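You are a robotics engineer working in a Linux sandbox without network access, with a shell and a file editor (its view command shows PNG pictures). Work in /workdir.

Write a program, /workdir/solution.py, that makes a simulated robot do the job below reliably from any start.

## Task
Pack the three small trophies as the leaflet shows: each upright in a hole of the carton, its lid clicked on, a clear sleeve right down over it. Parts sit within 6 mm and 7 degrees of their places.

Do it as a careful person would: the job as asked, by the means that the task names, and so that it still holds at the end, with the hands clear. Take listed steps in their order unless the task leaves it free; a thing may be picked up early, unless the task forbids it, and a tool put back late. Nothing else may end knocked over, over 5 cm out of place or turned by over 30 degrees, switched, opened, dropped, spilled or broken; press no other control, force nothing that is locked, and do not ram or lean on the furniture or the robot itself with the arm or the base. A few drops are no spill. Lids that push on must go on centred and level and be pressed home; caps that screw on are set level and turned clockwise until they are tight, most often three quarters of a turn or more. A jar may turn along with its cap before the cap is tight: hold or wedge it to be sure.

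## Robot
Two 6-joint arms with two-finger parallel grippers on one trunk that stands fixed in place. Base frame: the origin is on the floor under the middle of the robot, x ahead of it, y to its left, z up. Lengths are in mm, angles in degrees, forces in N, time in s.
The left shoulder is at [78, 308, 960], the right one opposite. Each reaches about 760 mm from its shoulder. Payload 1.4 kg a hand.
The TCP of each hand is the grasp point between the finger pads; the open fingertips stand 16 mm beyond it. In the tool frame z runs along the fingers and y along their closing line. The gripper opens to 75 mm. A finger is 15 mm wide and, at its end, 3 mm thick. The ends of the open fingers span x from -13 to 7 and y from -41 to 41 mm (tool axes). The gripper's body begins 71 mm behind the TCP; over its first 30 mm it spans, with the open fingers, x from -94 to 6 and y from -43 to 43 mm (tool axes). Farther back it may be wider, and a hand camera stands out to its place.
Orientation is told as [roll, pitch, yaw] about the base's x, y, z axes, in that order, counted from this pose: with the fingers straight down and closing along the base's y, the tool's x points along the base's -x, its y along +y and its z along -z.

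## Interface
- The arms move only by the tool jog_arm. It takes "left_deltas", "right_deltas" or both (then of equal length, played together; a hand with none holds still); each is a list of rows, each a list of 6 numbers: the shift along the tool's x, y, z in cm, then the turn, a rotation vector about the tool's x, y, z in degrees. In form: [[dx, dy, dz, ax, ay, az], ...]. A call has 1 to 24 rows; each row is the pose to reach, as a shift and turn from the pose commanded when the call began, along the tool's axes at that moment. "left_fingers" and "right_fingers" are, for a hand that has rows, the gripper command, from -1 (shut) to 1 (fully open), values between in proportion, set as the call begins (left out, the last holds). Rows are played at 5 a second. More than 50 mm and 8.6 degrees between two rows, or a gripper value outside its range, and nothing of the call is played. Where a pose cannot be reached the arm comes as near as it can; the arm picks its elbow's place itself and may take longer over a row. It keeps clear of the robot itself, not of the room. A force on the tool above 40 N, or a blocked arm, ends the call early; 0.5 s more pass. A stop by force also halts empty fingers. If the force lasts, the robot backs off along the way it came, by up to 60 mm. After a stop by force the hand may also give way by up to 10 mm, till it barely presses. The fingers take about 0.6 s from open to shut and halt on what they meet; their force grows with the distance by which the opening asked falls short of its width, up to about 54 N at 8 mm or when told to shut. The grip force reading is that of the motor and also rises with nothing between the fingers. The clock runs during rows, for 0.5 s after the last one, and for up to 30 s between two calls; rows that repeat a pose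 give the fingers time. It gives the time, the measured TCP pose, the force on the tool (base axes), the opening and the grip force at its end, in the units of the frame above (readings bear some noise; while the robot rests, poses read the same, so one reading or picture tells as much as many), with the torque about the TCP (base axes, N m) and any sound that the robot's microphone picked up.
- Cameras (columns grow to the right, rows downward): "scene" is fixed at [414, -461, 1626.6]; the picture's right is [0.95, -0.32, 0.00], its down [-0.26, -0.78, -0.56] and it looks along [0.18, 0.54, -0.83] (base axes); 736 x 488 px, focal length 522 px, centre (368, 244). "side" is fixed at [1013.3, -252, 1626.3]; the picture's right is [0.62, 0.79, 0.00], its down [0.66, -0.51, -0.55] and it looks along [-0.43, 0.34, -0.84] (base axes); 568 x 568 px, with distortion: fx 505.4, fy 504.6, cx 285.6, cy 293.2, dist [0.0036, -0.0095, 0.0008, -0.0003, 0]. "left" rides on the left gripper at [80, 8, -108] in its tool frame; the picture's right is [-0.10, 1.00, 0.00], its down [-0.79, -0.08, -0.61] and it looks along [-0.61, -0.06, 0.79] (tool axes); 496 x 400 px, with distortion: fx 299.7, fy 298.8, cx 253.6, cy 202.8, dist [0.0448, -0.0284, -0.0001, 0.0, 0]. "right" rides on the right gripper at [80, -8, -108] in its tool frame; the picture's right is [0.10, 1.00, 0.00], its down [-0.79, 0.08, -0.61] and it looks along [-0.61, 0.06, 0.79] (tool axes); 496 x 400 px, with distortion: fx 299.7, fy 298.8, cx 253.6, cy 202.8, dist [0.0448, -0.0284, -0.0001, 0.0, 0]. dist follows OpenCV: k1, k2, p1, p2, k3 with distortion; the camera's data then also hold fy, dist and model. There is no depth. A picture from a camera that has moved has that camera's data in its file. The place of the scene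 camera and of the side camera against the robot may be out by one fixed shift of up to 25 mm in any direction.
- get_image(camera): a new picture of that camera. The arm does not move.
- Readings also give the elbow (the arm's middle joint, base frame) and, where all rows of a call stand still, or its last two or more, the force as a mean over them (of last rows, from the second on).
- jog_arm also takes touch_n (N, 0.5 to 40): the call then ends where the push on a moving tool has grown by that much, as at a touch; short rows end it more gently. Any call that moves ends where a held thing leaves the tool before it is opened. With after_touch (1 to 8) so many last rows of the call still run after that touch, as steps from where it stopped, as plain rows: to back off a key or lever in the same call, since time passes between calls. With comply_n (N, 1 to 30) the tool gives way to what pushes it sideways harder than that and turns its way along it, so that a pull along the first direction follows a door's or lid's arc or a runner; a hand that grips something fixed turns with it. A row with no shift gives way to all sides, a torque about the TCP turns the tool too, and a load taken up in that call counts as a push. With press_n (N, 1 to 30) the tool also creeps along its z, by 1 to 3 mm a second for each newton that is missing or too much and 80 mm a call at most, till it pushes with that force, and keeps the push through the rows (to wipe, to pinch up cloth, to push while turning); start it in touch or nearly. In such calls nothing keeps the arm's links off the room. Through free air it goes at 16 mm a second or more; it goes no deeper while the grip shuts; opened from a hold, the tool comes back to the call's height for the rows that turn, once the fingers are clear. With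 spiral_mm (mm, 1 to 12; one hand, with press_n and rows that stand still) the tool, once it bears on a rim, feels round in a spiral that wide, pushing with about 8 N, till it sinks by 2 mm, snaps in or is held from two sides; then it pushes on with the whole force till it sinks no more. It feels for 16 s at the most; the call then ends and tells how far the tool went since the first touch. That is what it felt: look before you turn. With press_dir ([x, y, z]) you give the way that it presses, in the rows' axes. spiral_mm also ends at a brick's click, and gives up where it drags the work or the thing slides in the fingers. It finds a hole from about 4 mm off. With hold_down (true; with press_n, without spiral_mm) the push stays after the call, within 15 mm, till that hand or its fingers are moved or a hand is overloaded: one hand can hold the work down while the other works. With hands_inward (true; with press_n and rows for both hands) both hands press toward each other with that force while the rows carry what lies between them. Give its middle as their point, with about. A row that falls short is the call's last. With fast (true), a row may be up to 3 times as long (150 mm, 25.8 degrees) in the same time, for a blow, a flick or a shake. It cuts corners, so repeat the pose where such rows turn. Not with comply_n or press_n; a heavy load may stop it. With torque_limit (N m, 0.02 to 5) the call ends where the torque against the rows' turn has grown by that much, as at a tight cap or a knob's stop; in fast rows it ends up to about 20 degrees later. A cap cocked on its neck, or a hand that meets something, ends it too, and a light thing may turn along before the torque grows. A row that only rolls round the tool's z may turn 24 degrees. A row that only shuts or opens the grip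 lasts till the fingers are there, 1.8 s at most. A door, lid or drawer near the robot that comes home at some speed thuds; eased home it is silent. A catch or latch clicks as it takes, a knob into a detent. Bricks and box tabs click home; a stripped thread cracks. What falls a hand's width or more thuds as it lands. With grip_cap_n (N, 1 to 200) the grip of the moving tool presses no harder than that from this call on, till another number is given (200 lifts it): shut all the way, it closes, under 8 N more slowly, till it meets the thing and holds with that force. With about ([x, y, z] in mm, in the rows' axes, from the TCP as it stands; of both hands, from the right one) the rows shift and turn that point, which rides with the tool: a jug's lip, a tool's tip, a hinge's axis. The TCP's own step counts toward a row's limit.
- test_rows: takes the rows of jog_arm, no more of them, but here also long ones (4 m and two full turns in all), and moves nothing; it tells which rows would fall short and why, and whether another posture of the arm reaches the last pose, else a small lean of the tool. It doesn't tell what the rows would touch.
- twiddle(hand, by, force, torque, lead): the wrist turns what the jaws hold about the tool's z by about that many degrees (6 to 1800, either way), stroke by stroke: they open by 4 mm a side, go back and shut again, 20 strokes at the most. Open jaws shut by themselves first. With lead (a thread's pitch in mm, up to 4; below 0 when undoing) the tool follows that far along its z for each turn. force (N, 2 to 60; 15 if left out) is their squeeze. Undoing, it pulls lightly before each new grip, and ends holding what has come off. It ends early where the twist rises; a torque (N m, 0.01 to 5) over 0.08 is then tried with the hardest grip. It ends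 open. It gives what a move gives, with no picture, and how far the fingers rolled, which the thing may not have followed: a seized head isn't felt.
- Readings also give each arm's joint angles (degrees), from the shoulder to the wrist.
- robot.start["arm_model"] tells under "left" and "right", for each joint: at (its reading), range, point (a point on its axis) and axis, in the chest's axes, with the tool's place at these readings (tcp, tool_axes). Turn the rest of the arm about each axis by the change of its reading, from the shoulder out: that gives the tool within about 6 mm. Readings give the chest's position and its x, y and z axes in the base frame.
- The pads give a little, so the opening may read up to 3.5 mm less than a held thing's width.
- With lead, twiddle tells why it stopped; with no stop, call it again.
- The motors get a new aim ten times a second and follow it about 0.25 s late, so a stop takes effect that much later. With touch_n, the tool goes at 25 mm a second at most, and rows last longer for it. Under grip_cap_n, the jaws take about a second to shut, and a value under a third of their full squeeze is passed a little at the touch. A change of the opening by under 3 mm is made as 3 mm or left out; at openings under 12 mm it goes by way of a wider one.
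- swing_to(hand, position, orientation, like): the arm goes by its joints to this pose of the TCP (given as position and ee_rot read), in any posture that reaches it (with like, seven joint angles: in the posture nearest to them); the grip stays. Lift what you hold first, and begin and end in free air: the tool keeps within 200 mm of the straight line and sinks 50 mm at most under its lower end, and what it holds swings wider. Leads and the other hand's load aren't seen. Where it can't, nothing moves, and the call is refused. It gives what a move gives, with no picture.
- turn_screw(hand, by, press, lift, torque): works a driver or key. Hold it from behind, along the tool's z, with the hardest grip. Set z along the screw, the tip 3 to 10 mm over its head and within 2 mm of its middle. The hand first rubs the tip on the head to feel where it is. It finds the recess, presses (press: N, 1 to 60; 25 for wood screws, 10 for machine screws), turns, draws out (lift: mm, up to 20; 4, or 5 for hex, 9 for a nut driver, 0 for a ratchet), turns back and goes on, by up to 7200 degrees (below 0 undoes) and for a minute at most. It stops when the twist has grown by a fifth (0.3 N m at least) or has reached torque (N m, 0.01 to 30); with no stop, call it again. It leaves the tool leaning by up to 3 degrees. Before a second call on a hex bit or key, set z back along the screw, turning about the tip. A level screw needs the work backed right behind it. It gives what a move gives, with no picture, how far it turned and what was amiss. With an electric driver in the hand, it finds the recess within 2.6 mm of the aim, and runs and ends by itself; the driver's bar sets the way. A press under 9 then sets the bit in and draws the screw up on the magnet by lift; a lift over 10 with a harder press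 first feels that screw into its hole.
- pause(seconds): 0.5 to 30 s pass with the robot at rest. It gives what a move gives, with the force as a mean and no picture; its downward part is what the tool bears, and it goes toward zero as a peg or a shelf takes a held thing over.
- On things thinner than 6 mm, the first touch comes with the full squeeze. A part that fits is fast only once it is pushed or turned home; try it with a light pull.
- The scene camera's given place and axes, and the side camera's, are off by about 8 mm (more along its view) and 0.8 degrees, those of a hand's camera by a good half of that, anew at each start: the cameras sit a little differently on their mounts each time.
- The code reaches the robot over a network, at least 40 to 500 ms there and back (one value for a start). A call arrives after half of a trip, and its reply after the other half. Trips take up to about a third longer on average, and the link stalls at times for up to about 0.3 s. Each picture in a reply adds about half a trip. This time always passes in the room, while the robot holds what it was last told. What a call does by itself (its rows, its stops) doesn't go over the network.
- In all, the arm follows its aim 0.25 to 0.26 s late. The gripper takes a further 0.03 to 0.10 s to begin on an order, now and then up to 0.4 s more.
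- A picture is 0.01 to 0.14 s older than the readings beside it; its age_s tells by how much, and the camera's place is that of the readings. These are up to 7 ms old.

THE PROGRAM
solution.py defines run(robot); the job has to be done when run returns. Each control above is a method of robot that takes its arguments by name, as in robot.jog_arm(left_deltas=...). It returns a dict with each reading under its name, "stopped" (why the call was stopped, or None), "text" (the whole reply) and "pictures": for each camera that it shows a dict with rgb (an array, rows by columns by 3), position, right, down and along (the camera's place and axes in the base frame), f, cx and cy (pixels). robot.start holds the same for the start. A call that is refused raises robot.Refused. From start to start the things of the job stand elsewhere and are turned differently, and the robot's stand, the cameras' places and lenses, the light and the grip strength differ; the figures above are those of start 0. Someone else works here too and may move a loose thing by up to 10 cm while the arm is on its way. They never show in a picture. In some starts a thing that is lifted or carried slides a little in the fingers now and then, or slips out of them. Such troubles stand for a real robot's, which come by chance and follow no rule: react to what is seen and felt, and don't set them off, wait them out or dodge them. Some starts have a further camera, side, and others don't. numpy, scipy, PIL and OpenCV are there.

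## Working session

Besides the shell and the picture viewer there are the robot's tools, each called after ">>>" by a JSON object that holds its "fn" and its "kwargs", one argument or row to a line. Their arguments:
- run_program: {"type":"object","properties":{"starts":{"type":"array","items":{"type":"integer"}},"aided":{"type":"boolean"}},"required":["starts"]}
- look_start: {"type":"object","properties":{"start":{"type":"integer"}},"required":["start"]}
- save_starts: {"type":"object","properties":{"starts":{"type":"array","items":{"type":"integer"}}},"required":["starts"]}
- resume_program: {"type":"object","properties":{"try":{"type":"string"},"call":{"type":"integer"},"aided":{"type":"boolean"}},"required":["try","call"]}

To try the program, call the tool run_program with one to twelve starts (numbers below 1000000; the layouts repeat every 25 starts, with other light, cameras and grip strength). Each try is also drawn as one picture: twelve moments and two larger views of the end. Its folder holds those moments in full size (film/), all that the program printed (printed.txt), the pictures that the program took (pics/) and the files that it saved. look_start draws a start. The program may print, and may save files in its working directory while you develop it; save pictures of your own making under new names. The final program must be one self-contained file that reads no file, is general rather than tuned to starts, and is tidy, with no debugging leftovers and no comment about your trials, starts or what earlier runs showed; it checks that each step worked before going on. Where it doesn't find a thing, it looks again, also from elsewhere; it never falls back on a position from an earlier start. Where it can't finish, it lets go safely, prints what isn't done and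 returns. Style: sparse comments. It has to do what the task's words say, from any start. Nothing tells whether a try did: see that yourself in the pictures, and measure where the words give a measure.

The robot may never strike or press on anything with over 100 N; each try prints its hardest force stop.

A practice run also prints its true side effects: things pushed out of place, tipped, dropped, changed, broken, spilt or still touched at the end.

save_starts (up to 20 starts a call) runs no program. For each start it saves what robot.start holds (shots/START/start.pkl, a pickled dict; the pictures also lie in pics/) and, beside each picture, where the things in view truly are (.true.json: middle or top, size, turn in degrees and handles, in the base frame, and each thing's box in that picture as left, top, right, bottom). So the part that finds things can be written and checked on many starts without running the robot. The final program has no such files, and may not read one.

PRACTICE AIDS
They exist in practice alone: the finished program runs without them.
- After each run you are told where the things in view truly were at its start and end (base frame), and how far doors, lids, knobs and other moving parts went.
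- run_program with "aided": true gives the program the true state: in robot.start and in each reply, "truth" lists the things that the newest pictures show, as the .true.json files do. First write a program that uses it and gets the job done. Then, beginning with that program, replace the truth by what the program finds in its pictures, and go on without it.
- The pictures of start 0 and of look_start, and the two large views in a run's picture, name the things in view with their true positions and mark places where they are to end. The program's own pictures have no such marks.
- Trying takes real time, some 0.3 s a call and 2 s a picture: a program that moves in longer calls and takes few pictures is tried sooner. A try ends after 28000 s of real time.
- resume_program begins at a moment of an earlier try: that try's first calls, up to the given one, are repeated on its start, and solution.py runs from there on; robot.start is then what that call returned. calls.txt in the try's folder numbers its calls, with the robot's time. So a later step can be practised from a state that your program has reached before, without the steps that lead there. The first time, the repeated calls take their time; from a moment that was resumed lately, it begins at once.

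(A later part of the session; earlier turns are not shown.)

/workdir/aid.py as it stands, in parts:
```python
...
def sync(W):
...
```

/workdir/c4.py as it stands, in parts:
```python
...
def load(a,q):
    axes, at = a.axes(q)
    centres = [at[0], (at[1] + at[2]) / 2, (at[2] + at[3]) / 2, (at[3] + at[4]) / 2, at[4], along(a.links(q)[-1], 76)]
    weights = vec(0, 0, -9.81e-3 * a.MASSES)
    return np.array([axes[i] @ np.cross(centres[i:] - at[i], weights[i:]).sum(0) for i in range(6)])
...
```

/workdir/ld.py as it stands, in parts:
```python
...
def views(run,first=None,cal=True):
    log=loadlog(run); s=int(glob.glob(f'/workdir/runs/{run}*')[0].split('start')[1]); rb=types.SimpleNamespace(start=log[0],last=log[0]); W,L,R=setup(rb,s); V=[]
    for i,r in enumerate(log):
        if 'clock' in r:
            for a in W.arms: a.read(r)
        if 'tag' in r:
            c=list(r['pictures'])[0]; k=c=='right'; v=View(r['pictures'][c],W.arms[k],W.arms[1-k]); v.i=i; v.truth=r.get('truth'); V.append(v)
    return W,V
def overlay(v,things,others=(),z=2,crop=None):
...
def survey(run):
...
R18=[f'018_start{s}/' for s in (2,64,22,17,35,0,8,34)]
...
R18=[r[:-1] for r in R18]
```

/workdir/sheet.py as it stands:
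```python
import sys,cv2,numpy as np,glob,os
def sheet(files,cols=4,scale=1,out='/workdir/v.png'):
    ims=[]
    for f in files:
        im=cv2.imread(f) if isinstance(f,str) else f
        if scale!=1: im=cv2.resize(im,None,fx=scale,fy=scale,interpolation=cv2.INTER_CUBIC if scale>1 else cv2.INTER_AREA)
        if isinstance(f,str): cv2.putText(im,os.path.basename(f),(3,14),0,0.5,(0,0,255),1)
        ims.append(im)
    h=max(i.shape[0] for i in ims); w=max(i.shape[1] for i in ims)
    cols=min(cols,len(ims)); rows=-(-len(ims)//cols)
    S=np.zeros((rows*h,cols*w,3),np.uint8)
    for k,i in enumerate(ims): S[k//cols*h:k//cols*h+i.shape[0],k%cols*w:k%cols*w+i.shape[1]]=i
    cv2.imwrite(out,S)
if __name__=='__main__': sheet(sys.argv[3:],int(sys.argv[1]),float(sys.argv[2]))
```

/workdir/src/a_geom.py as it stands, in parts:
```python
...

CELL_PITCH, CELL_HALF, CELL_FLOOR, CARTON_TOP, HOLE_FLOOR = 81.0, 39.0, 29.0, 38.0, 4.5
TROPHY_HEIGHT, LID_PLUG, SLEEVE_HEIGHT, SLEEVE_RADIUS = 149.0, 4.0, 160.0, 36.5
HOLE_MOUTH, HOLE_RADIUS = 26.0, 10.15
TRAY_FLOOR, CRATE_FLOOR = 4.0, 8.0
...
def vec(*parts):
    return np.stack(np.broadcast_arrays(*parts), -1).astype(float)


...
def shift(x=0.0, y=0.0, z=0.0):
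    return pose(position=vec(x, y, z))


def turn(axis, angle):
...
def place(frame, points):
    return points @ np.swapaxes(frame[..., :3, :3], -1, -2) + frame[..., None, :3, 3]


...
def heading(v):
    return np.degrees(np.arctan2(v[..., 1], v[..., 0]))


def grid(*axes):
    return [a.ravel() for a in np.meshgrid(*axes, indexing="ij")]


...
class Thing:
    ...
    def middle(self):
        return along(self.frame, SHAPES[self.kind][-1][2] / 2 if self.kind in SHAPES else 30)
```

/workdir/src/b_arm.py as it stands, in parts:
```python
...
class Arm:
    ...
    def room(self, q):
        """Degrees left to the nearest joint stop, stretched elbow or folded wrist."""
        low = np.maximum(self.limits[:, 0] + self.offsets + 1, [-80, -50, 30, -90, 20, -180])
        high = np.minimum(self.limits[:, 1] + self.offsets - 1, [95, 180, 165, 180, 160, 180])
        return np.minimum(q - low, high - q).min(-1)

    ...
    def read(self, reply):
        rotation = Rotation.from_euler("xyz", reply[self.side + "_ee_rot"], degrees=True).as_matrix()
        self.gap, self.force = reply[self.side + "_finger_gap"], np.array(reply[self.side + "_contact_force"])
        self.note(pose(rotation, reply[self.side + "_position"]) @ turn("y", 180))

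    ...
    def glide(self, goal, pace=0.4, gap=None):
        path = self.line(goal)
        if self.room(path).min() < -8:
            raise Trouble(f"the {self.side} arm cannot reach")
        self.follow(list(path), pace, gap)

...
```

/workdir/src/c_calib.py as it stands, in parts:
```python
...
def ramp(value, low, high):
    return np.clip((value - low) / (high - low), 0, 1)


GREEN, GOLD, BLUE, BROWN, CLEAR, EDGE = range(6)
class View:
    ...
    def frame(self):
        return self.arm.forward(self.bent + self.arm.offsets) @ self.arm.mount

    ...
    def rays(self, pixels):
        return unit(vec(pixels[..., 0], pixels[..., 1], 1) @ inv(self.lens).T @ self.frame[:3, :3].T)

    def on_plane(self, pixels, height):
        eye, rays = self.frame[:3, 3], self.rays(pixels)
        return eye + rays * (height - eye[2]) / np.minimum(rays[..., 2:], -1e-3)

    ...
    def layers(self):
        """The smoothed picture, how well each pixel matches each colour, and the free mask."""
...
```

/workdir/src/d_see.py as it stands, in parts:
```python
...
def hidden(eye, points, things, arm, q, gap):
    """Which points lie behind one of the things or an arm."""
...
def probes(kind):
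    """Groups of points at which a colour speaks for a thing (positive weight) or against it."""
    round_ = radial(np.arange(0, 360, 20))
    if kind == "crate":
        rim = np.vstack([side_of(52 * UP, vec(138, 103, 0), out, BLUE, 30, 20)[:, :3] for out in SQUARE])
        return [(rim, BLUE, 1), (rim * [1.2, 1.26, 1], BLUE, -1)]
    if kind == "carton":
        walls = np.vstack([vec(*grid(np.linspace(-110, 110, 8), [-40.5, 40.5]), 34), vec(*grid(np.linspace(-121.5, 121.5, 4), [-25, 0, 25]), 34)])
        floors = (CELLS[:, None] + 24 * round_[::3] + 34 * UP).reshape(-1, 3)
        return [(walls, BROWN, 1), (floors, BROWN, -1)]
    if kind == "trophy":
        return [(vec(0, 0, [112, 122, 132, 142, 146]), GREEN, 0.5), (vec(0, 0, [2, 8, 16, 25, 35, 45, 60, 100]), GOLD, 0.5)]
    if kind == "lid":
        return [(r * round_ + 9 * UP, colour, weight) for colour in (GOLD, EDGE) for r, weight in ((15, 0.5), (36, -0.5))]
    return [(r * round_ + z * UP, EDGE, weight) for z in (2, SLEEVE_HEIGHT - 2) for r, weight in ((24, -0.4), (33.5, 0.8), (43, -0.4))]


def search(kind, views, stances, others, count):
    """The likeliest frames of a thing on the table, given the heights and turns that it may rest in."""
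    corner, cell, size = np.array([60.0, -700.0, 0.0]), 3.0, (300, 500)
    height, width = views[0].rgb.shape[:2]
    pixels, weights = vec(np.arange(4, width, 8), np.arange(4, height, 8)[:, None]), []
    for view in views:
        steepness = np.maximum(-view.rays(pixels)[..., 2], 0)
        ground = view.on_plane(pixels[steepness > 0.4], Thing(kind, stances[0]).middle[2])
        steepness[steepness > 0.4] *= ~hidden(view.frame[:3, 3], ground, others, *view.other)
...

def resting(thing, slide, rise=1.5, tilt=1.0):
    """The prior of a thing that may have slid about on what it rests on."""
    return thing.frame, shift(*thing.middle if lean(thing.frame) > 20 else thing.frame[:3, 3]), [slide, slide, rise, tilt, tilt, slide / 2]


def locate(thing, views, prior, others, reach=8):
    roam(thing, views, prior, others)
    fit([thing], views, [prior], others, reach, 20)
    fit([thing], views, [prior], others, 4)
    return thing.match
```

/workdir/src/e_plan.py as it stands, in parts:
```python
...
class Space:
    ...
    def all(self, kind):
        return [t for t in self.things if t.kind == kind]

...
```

View /workdir/v.png

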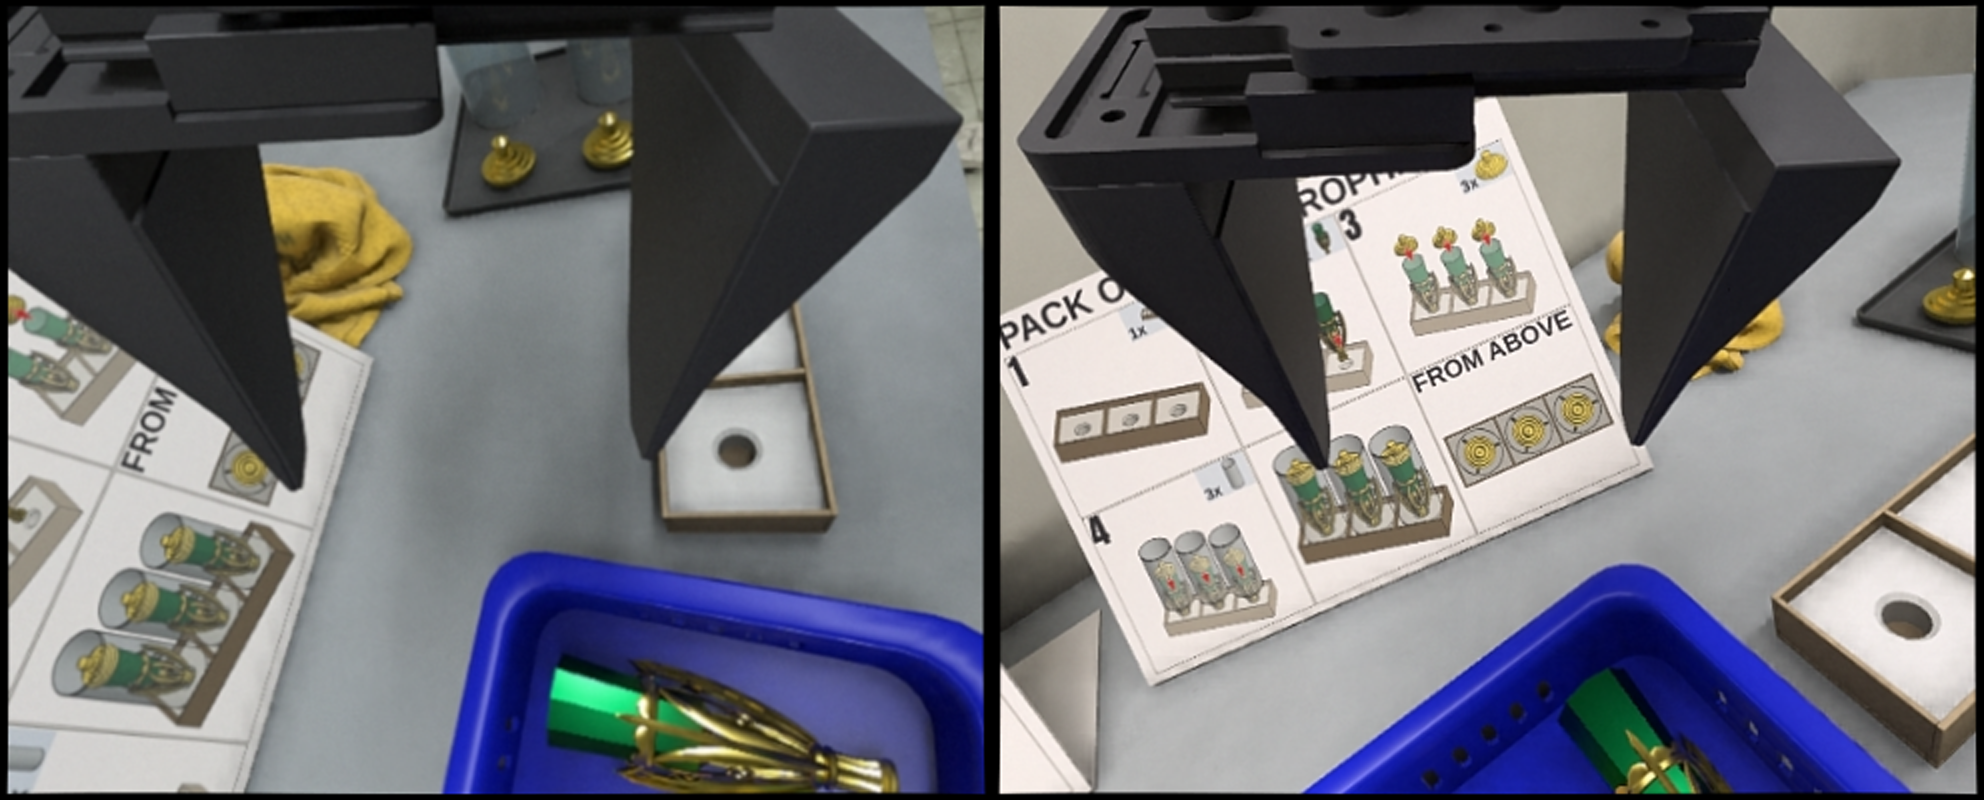

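```bash
cd /workdir && python3 - <<'EOF'
import re
def sub(path, old, new, count=1):
    s=open(path).read(); assert old in s, (path, old); open(path,'w').write(s.replace(old,new,count))
g='src/a_geom.py'
sub(g,'81.0, 39.0, 29.0, 38.0, 4.5','81.0, 38.8, 25.2, 35.0, 4.5')
sub(g,'HOLE_MOUTH, HOLE_RADIUS = 26.0, 10.15','HOLE_MOUTH, HOLE_RADIUS = 22.0, 10.0')
sub(g,'149.0, 4.0, 160.0, 36.5','149.0, 6.0, 160.0, 36.5')
sub('src/b_arm.py','[-80, -50, 30, -90, 20, -180]','[-80, -50, 27, -90, 20, -180]')
sub('src/b_arm.py','self.offsets + 1,','self.offsets + 3,'); sub('src/b_arm.py','self.offsets - 1,','self.offsets - 3,')
sub('src/b_arm.py','self.room(path).min() < -8','self.room(path).min() < -5')
d='src/d_see.py'; s=open(d).read()
i=s.index('def search('); j=s.index('def resting(')
s=s[:i]+'''def search(kind, views, stances, others, count, corner, extent):
    """The likeliest frames of a thing within an area, given the heights and turns that it may rest in."""
    cell = 3.0
    size = tuple(int(e / cell) for e in extent)
    height, width = views[0].rgb.shape[:2]
    pixels, weights = vec(np.arange(4, width, 8), np.arange(4, height, 8)[:, None]), []
    for view in views:
        steepness = np.maximum(-view.rays(pixels)[..., 2], 0)
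        ground = view.on_plane(pixels[steepness > 0.4], Thing(kind, corner @ stances[0]).middle[2])
        steepness[steepness > 0.4] *= ~hidden(view.frame[:3, 3], ground, others, *view.other)
        weights.append(view.layers()[2] * cv2.resize(np.float32(ramp(steepness, 0.4, 1) ** 2), (width, height)))

    @functools.cache
    def plan(colour, level):
        total, floor = 0, corner @ shift(z=level)
        for view, weight in zip(views, weights):
            warp = view.lens @ (inv(view.frame) @ floor)[:3, [0, 1, 3]] * [cell, cell, 1]
            layer = cv2.merge([cv2.blur(view.colour(colour), (3, 3)) * weight, weight])
            total += cv2.warpPerspective(layer, warp, size, flags=cv2.INTER_LINEAR | cv2.WARP_INVERSE_MAP) * (view.frame[2, 3] > floor[2, 3] + 30)
        return total[..., 0] / (total[..., 1] + 0.05)

    sectors = 12 if kind == "trophy" else 1
    best, which = np.zeros((sectors, *size[::-1]), np.float32), np.zeros((sectors, *size[::-1]), int)
    for i, stance in enumerate(stances):
        score, sector = 0, i * sectors // len(stances)
        for points, colour, weight in probes(kind):
            for x, y, z in np.round(place(stance, points) / [cell, cell, 5]).astype(int):
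                score += np.float32(weight / len(points)) * np.roll(plan(colour, 5 * z), (-y, -x), (0, 1))
        which[sector, score > best[sector]] = i
        best[sector] = np.maximum(best[sector], score)
    peaks = np.argwhere((best == ndimage.maximum_filter(best, (3, 13, 13), mode="wrap")) & (best > 0.1))
    return [corner @ shift(cell * x, cell * y) @ stances[which[k, y, x]] for k, y, x in sorted(peaks, key=lambda p: -best[tuple(p)])[:count]]


'''+s[j:]
s=s.replace('''        return [(vec(0, 0, [112, 122, 132, 142, 146]), GREEN, 0.5), (vec(0, 0, [2, 8, 16, 25, 35, 45, 60, 100]), GOLD, 0.5)]''',
'''        return [(vec(0, 0, [112, 122, 132, 142, 146]), GREEN, 0.5), (vec(0, 0, [2, 8, 16, 25, 35, 45, 60, 100]), GOLD, 0.5),
                (vec(0, *grid([-22, 22], [2, 14, 26])), GOLD, -0.3), (vec(0, *grid([-12, 0, 12], [132, 144])), GOLD, -0.3)]''')
open(d,'w').write(s)
EOF
cat > t2.py <<'EOF'
exec(open('ld.py').read())
for run in R18:
    W,V=survey(run); sync(W); T=W.things; t0=time.time(); out=[]
    z,y=grid(np.arange(-40,50,10),np.arange(-180,0,4))
    for f in search('crate',V[:14],shift(z=z)@turn('z',y),[],3,shift(60,-700,740),(900,1500)):
        cr=Thing('crate',f); locate(cr,V[:14],resting(cr,10,10,.3),[],20)
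        if locate(cr,V,resting(cr,10,10,.3),[],10)>.6: break
    B=shift(*cr.frame[:3,3])@turn('z',heading(cr.frame[:3,0])); A=(B@shift(-250,-270),(970,470))
    f2=search('carton',V,turn('z',np.arange(-90,90,2)),[cr],1,*A)[0]; ca=Thing('carton',f2); locate(ca,V[12:],resting(ca,5,8,1),[cr])
    d=ca.frame[:3,3]-W.carton.frame[:3,3]; tz=ca.frame[2,3]
    print(run,'crate',cr.frame[:3,3]-d-W.crate.frame[:3,3],np.r_[cr.match],'carton',d,np.r_[ca.match],ca.frame[:2,2]*57.3,round(time.time()-t0,1)); out=[cr,ca]
    for kind,st,n in (('trophy',shift(z=28)@turn('z',np.arange(0,360,3))@turn('y',85.5)@turn('z',180)@shift(z=-128),8),('lid',shift(z=[4]),6),('sleeve',shift(z=[4]),10)):
        L=[]
        for f in search(kind,V,st,[cr,ca],n,*A):
            t=Thing(kind,f); locate(t,V[12:],resting(t,10,3,2 if kind=='trophy' else .5),[cr,ca],8)
            u=min(W.all(kind),key=lambda u:norm(u.middle+d-t.middle)); e=t.middle-u.middle-d
            L.append(f'{t.match:.2f} {t.seen} '+(str(e.round(1)) if norm(e)<15 else 'X'))
            if norm(e)<15: out.append(t)
        print('  ',kind,' | '.join(L),round(time.time()-t0,1))
    pickle.dump([(t.kind,t.frame) for t in out],open(f'/tmp/th_{run}.pkl','wb'))
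EOF
python3 t2.py | sed 's/  */ /g'
```

```text
018_start2 crate [0.23 1.03 1.37] [0.94] carton [ 0.15 -1.43 -1.2 ] [0.63] [ 0.13 -0.03] 2.9
 trophy 0.48 267 [-0.8 0.3 2.5] | 0.49 260 [0.1 0.9 0.5] | 0.45 298 [-0.2 1.7 1. ] | 0.21 292 X | 0.12 483 X | 0.22 261 X | 0.24 187 X | 0.20 101 X 4.3
 lid 0.51 302 [1.1 0.8 0.1] | 0.46 367 [-0.1 -0.2 0.7] | 0.67 223 [0.5 0.9 0. ] | 0.19 190 X | 0.21 119 X | 0.32 200 X 5.4
 sleeve 0.47 336 [-1.7 -0.5 1.2] | 0.21 227 X | 0.20 316 X | 0.19 227 X | 0.13 194 X | 0.21 316 X | 0.39 363 [-1.9 0.3 -0.2] | 0.24 137 X | 0.22 268 X | 0.19 142 X 6.7
018_start64 crate [-1.89 -1.64 -0.14] [0.88] carton [-0.66 0.94 1.21] [0.62] [-0.4 -0.31] 3.0
 trophy 0.42 277 [-2.3 -1.5 0.5] | 0.34 228 [-1.4 -0.1 -0.2] | 0.23 327 X | 0.41 317 [-2.9 -1.9 0.4] | 0.26 214 X | 0.16 252 X | 0.29 197 X | 0.40 181 X 4.5
 lid 0.45 250 [1. 1.6 1.6] | 0.45 298 [1.3 0.9 2.3] | 0.41 264 [-0.7 2.9 3.6] | 0.27 199 X | 0.27 85 X | 0.22 313 X 5.7
 sleeve 0.20 321 X | 0.14 190 X | 0.21 247 X | 0.17 96 X | 0.19 266 X | 0.37 348 [ 2.1 2.5 -2.5] | 0.39 310 [ 2.8 1.1 -3. ] | 0.19 256 X | 0.20 316 X | 0.17 312 X 7.0
018_start22 crate [1.03 0.7 0.91] [0.93] carton [ 1.64 -0.87 0.8 ] [0.61] [ 0.05 -0.14] 3.1
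 trophy 0.41 306 [2.5 1.5 0.4] | 0.49 219 [ 2.4 -0.1 0.7] | 0.34 347 X | 0.32 241 X | 0.20 322 X | 0.16 394 X | 0.19 384 X | 0.18 385 X 4.8
 lid 0.39 311 [ 0.6 1.4 -0.2] | 0.49 341 [ 0.8 -1.1 1.6] | 0.39 479 [ 1. -0.7 2.4] | 0.25 384 X | 0.17 267 X | 0.26 207 X 6.1
 sleeve 0.17 114 X | 0.42 425 [-1.1 -1.2 0.2] | 0.12 170 X | 0.21 75 X | 0.45 493 [-0.1 -0.5 -1.5] | 0.41 473 [-0.7 -1. -0.2] | 0.14 72 X | 0.05 49 X | 0.16 51 X | 0.06 46 X 7.2
018_start17 crate [-0.27 0.56 -0.65] [0.92] carton [-0.77 0.1 -0.39] [0.56] [0.27 0.22] 3.0
 trophy 0.46 322 [-1.1 1.4 -1. ] | 0.37 246 [ 1.2 -0.3 -0.6] | 0.39 330 [ 1.4 0.6 -1.2] | 0.17 250 X | 0.19 220 X | 0.15 324 X | 0.00 0 X | 0.01 56 X 4.5
 lid 0.59 194 [ 0.5 -0.7 2.2] | 0.51 257 [ 1.1 -0.4 1.2] | 0.48 182 [-0.7 1.4 -0.3] | 0.21 204 X | 0.19 271 X | 0.06 9 X 5.5
 sleeve 0.41 363 [-0.3 -0.9 3.4] | 0.13 144 X | 0.20 234 X | 0.11 105 X | 0.29 279 [-0.7 -1.4 -0.3] | 0.19 178 X | 0.10 191 X | 0.06 74 X | 0.09 324 X | 0.13 350 X 6.7
018_start35 crate [1.09 1.45 0.64] [0.93] carton [ 1.46 -0.92 -0.54] [0.61] [-0.1 0.09] 3.0
 trophy 0.39 337 [ 1.8 1.1 -0.4] | 0.44 302 [1.3 0.4 0.3] | 0.50 353 [-0. 0.6 0.9] | 0.21 297 X | 0.13 379 X | 0.12 445 X | 0.26 256 X | 0.20 164 X 4.6
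 lid 0.49 263 [0.3 0.8 0.7] | 0.41 314 [0.5 0.3 1.4] | 0.34 379 [-0.4 -0.6 1.1] | 0.21 236 X | 0.17 160 X | 0.18 142 X 5.7
 sleeve 0.40 442 [-1.9 0.4 -0.2] | 0.46 403 [-1.8 -0.1 -0.1] | 0.13 62 X | 0.13 132 X | 0.08 121 X | 0.22 117 X | 0.14 130 X | 0.03 26 X | 0.18 111 X | 0.09 71 X 6.8
018_start0 crate [-0. 1.14 0.51] [0.93] carton [-1.09 0.57 -1.33] [0.61] [-0.06 -0.05] 3.1
 trophy 0.51 231 [ 1.1 -0.2 0.7] | 0.36 339 [ 1.5 -0.2 0.5] | 0.28 264 X | 0.30 373 X | 0.14 426 X | 0.27 242 X | 0.15 405 X | 0.19 167 X 4.8
 lid 0.57 264 [0.3 0.4 2.1] | 0.49 387 [ 1.2 -0.2 0.7] | 0.15 38 X | 0.39 362 [ 1.1 1.1 -1.2] | 0.16 269 X | 0.27 199 X 6.0
 sleeve 0.43 364 [ 0.3 -0.9 2. ] | 0.37 419 [ 0.4 0.8 -1.1] | 0.17 379 X | 0.25 17 X | 0.17 116 X | 0.19 396 X | 0.14 349 X | 0.18 152 X | 0.18 425 X | 0.01 27 X 7.3
018_start8 crate [-3.15 0.81 1.32] [0.87] carton [1.63 2.39 0.63] [0.5] [-1.22 -0.15] 3.2
 trophy 0.44 255 [-1.8 0.8 2.1] | 0.40 336 [-3.5 1. 1.8] | 0.46 364 [-3.4 0.9 0.2] | 0.20 258 X | 0.13 307 X | 0.23 305 X | 0.11 225 X | 0.29 109 X 4.9
 lid 0.62 373 [ 4.1 -1.3 -1.6] | 0.54 398 [ 4.8 -0.2 0.3] | 0.46 343 [ 6. 0.4 -0.3] | 0.14 211 X | 0.22 73 X | 0.31 13 X 6.0
 sleeve 0.38 435 [ 3. -1.6 -0.1] | 0.33 447 [ 3. -1.1 -0.2] | 0.13 22 X | 0.24 30 X | 0.24 278 X | 0.19 258 X | 0.04 52 X | 0.28 103 X | 0.14 246 X | 0.14 44 X 7.2
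018_start34 crate [0.57 0.29 0.57] [0.88] carton [1.21 0.43 0.03] [0.57] [-0.23 0.02] 3.0
 trophy 0.60 296 [-1. 0.9 1. ] | 0.32 239 [ 2.7 -0.8 -1.7] | 0.46 217 [ 0.4 0.9 -0. ] | 0.20 209 X | 0.26 251 X | 0.19 219 X | 0.14 75 X | 0.30 146 X 4.4
 lid 0.41 315 [ 2.1 -0.9 1.5] | 0.47 332 [ 0.9 -0.8 2.5] | 0.57 351 [ 1.3 -0.6 0.8] | 0.15 65 X | 0.24 202 X | 0.31 146 X 5.5
 sleeve 0.18 297 X | 0.13 46 X | 0.15 435 X | 0.11 172 X | 0.36 346 [ 2.1 -1.2 -0.1] | 0.14 252 X | 0.18 286 X | 0.17 287 X | 0.00 0 X | 0.17 285 X 6.8
```

```bash
cd /workdir && cat > t4.py <<'EOF'
exec(open('ld.py').read())
ims=[]
for run in (R18[2],R18[5]):
    W,V=survey(run); T=[Thing(*t) for t in pickle.load(open(f'/tmp/th_{run}.pkl','rb'))]; cr,ca=T[:2]
    B=shift(*cr.frame[:3,3])@turn('z',heading(cr.frame[:3,0])); A=(B@shift(-250,-270),(970,470))
    F=search('trophy',V,shift(z=28)@turn('z',np.arange(0,360,3))@turn('y',85.5)@turn('z',180)@shift(z=-128),[cr,ca],4,*A)
    ts=[Thing('trophy',f) for f in F]; ims.append(overlay(V[12],ts,T[:2],3,640))
    for t in ts: locate(t,V[12:],resting(t,10,3,2),[cr,ca],8)
    for v in V[12:14]: ims.append(overlay(v,ts,T[:2],3,640))
sheet(ims,3)
EOF
python3 t4.py
```

```text
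(no output)
```

View /workdir/v.png

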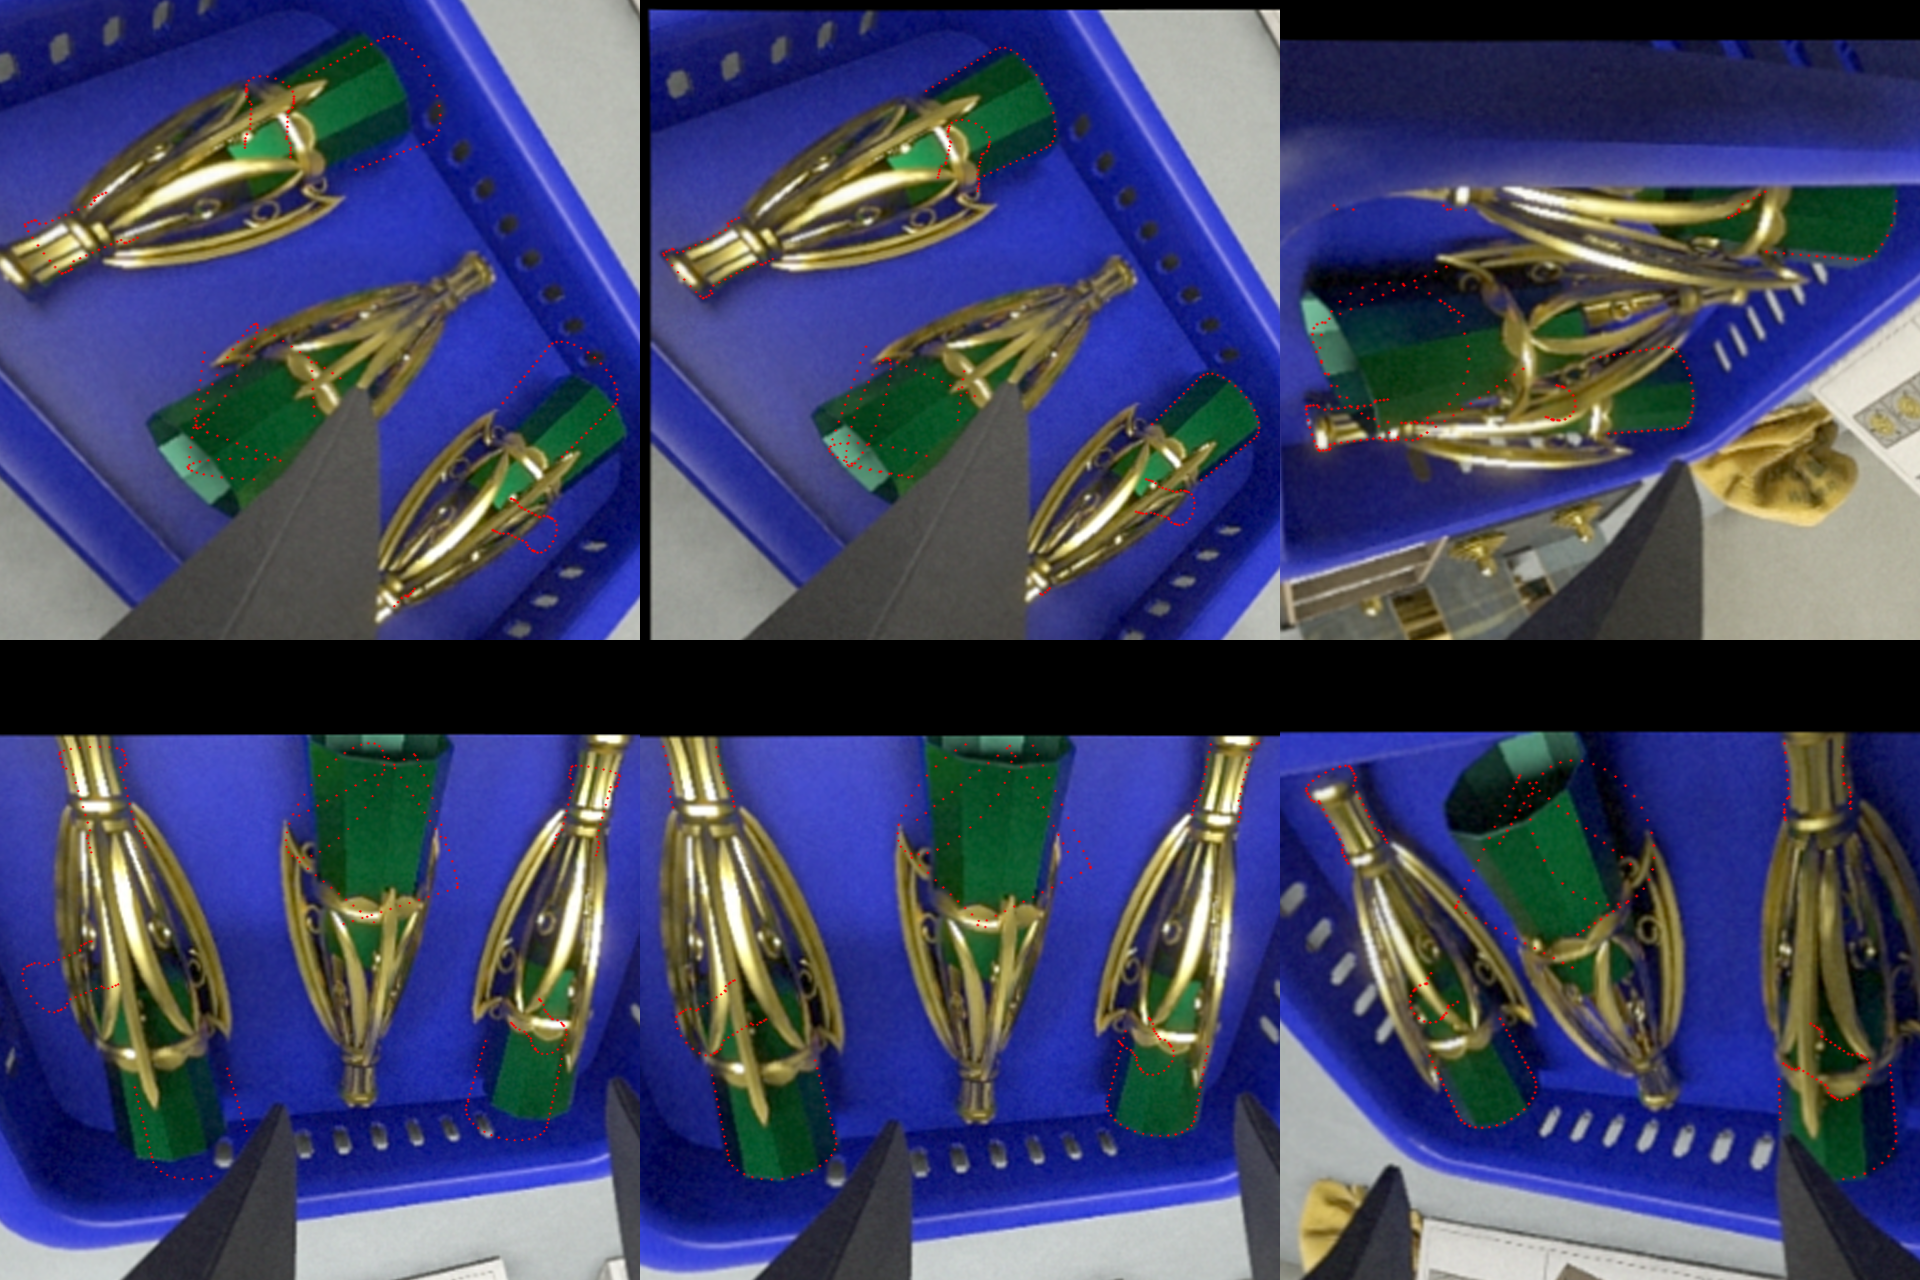

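```bash
cd /workdir && cat >> ld.py <<'EOF'
def planmap(views,corner,extent,colour,level,others,cell=1.5):
    size=tuple(int(e/cell) for e in extent); height,width=views[0].rgb.shape[:2]; pixels=vec(np.arange(4,width,8),np.arange(4,height,8)[:,None]); total=0; floor=corner@shift(z=level)
    for view in views:
        st=np.maximum(-view.rays(pixels)[...,2],0); ground=view.on_plane(pixels[st>.4],floor[2,3]); st[st>.4]*=~hidden(view.frame[:3,3],ground,others,*view.other)
        weight=view.layers()[2]*cv2.resize(np.float32(ramp(st,.4,1)**2),(width,height))
        warp=view.lens@(inv(view.frame)@floor)[:3,[0,1,3]]*[cell,cell,1]
        total+=cv2.warpPerspective(cv2.merge([cv2.blur(view.colour(colour),(3,3))*weight,weight]),warp,size,flags=cv2.INTER_LINEAR|cv2.WARP_INVERSE_MAP)*(view.frame[2,3]>floor[2,3]+30)
    return (total[...,0]/(total[...,1]+.05))[::-1]
def grey(a): return cv2.cvtColor(np.uint8(np.clip(a,0,1)*255),cv2.COLOR_GRAY2BGR)
EOF
cat > t4.py <<'EOF'
exec(open('ld.py').read())
ims=[]
for run in (R18[2],R18[5],R18[7],R18[1]):
    W,V=survey(run); T=[Thing(*t) for t in pickle.load(open(f'/tmp/th_{run}.pkl','rb'))]; cr,ca=T[:2]
    B=shift(*cr.frame[:3,3])@turn('z',heading(cr.frame[:3,0])); A=(B@shift(-250,-270),(970,470))
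    ims.append(np.uint8(255*np.dstack([0*planmap(V,*A,BLUE,25,T[:2]),planmap(V,*A,GREEN,30,T[:2]),planmap(V,*A,GOLD,20,T[:2])])))
    ims+= [grey(planmap(V,*A,EDGE,160,T[:2])),grey(.5+planmap(V,*A,CLEAR,80,T[:2]))]
sheet(ims,3)
EOF
python3 t4.py
```

```text
(no output)
```

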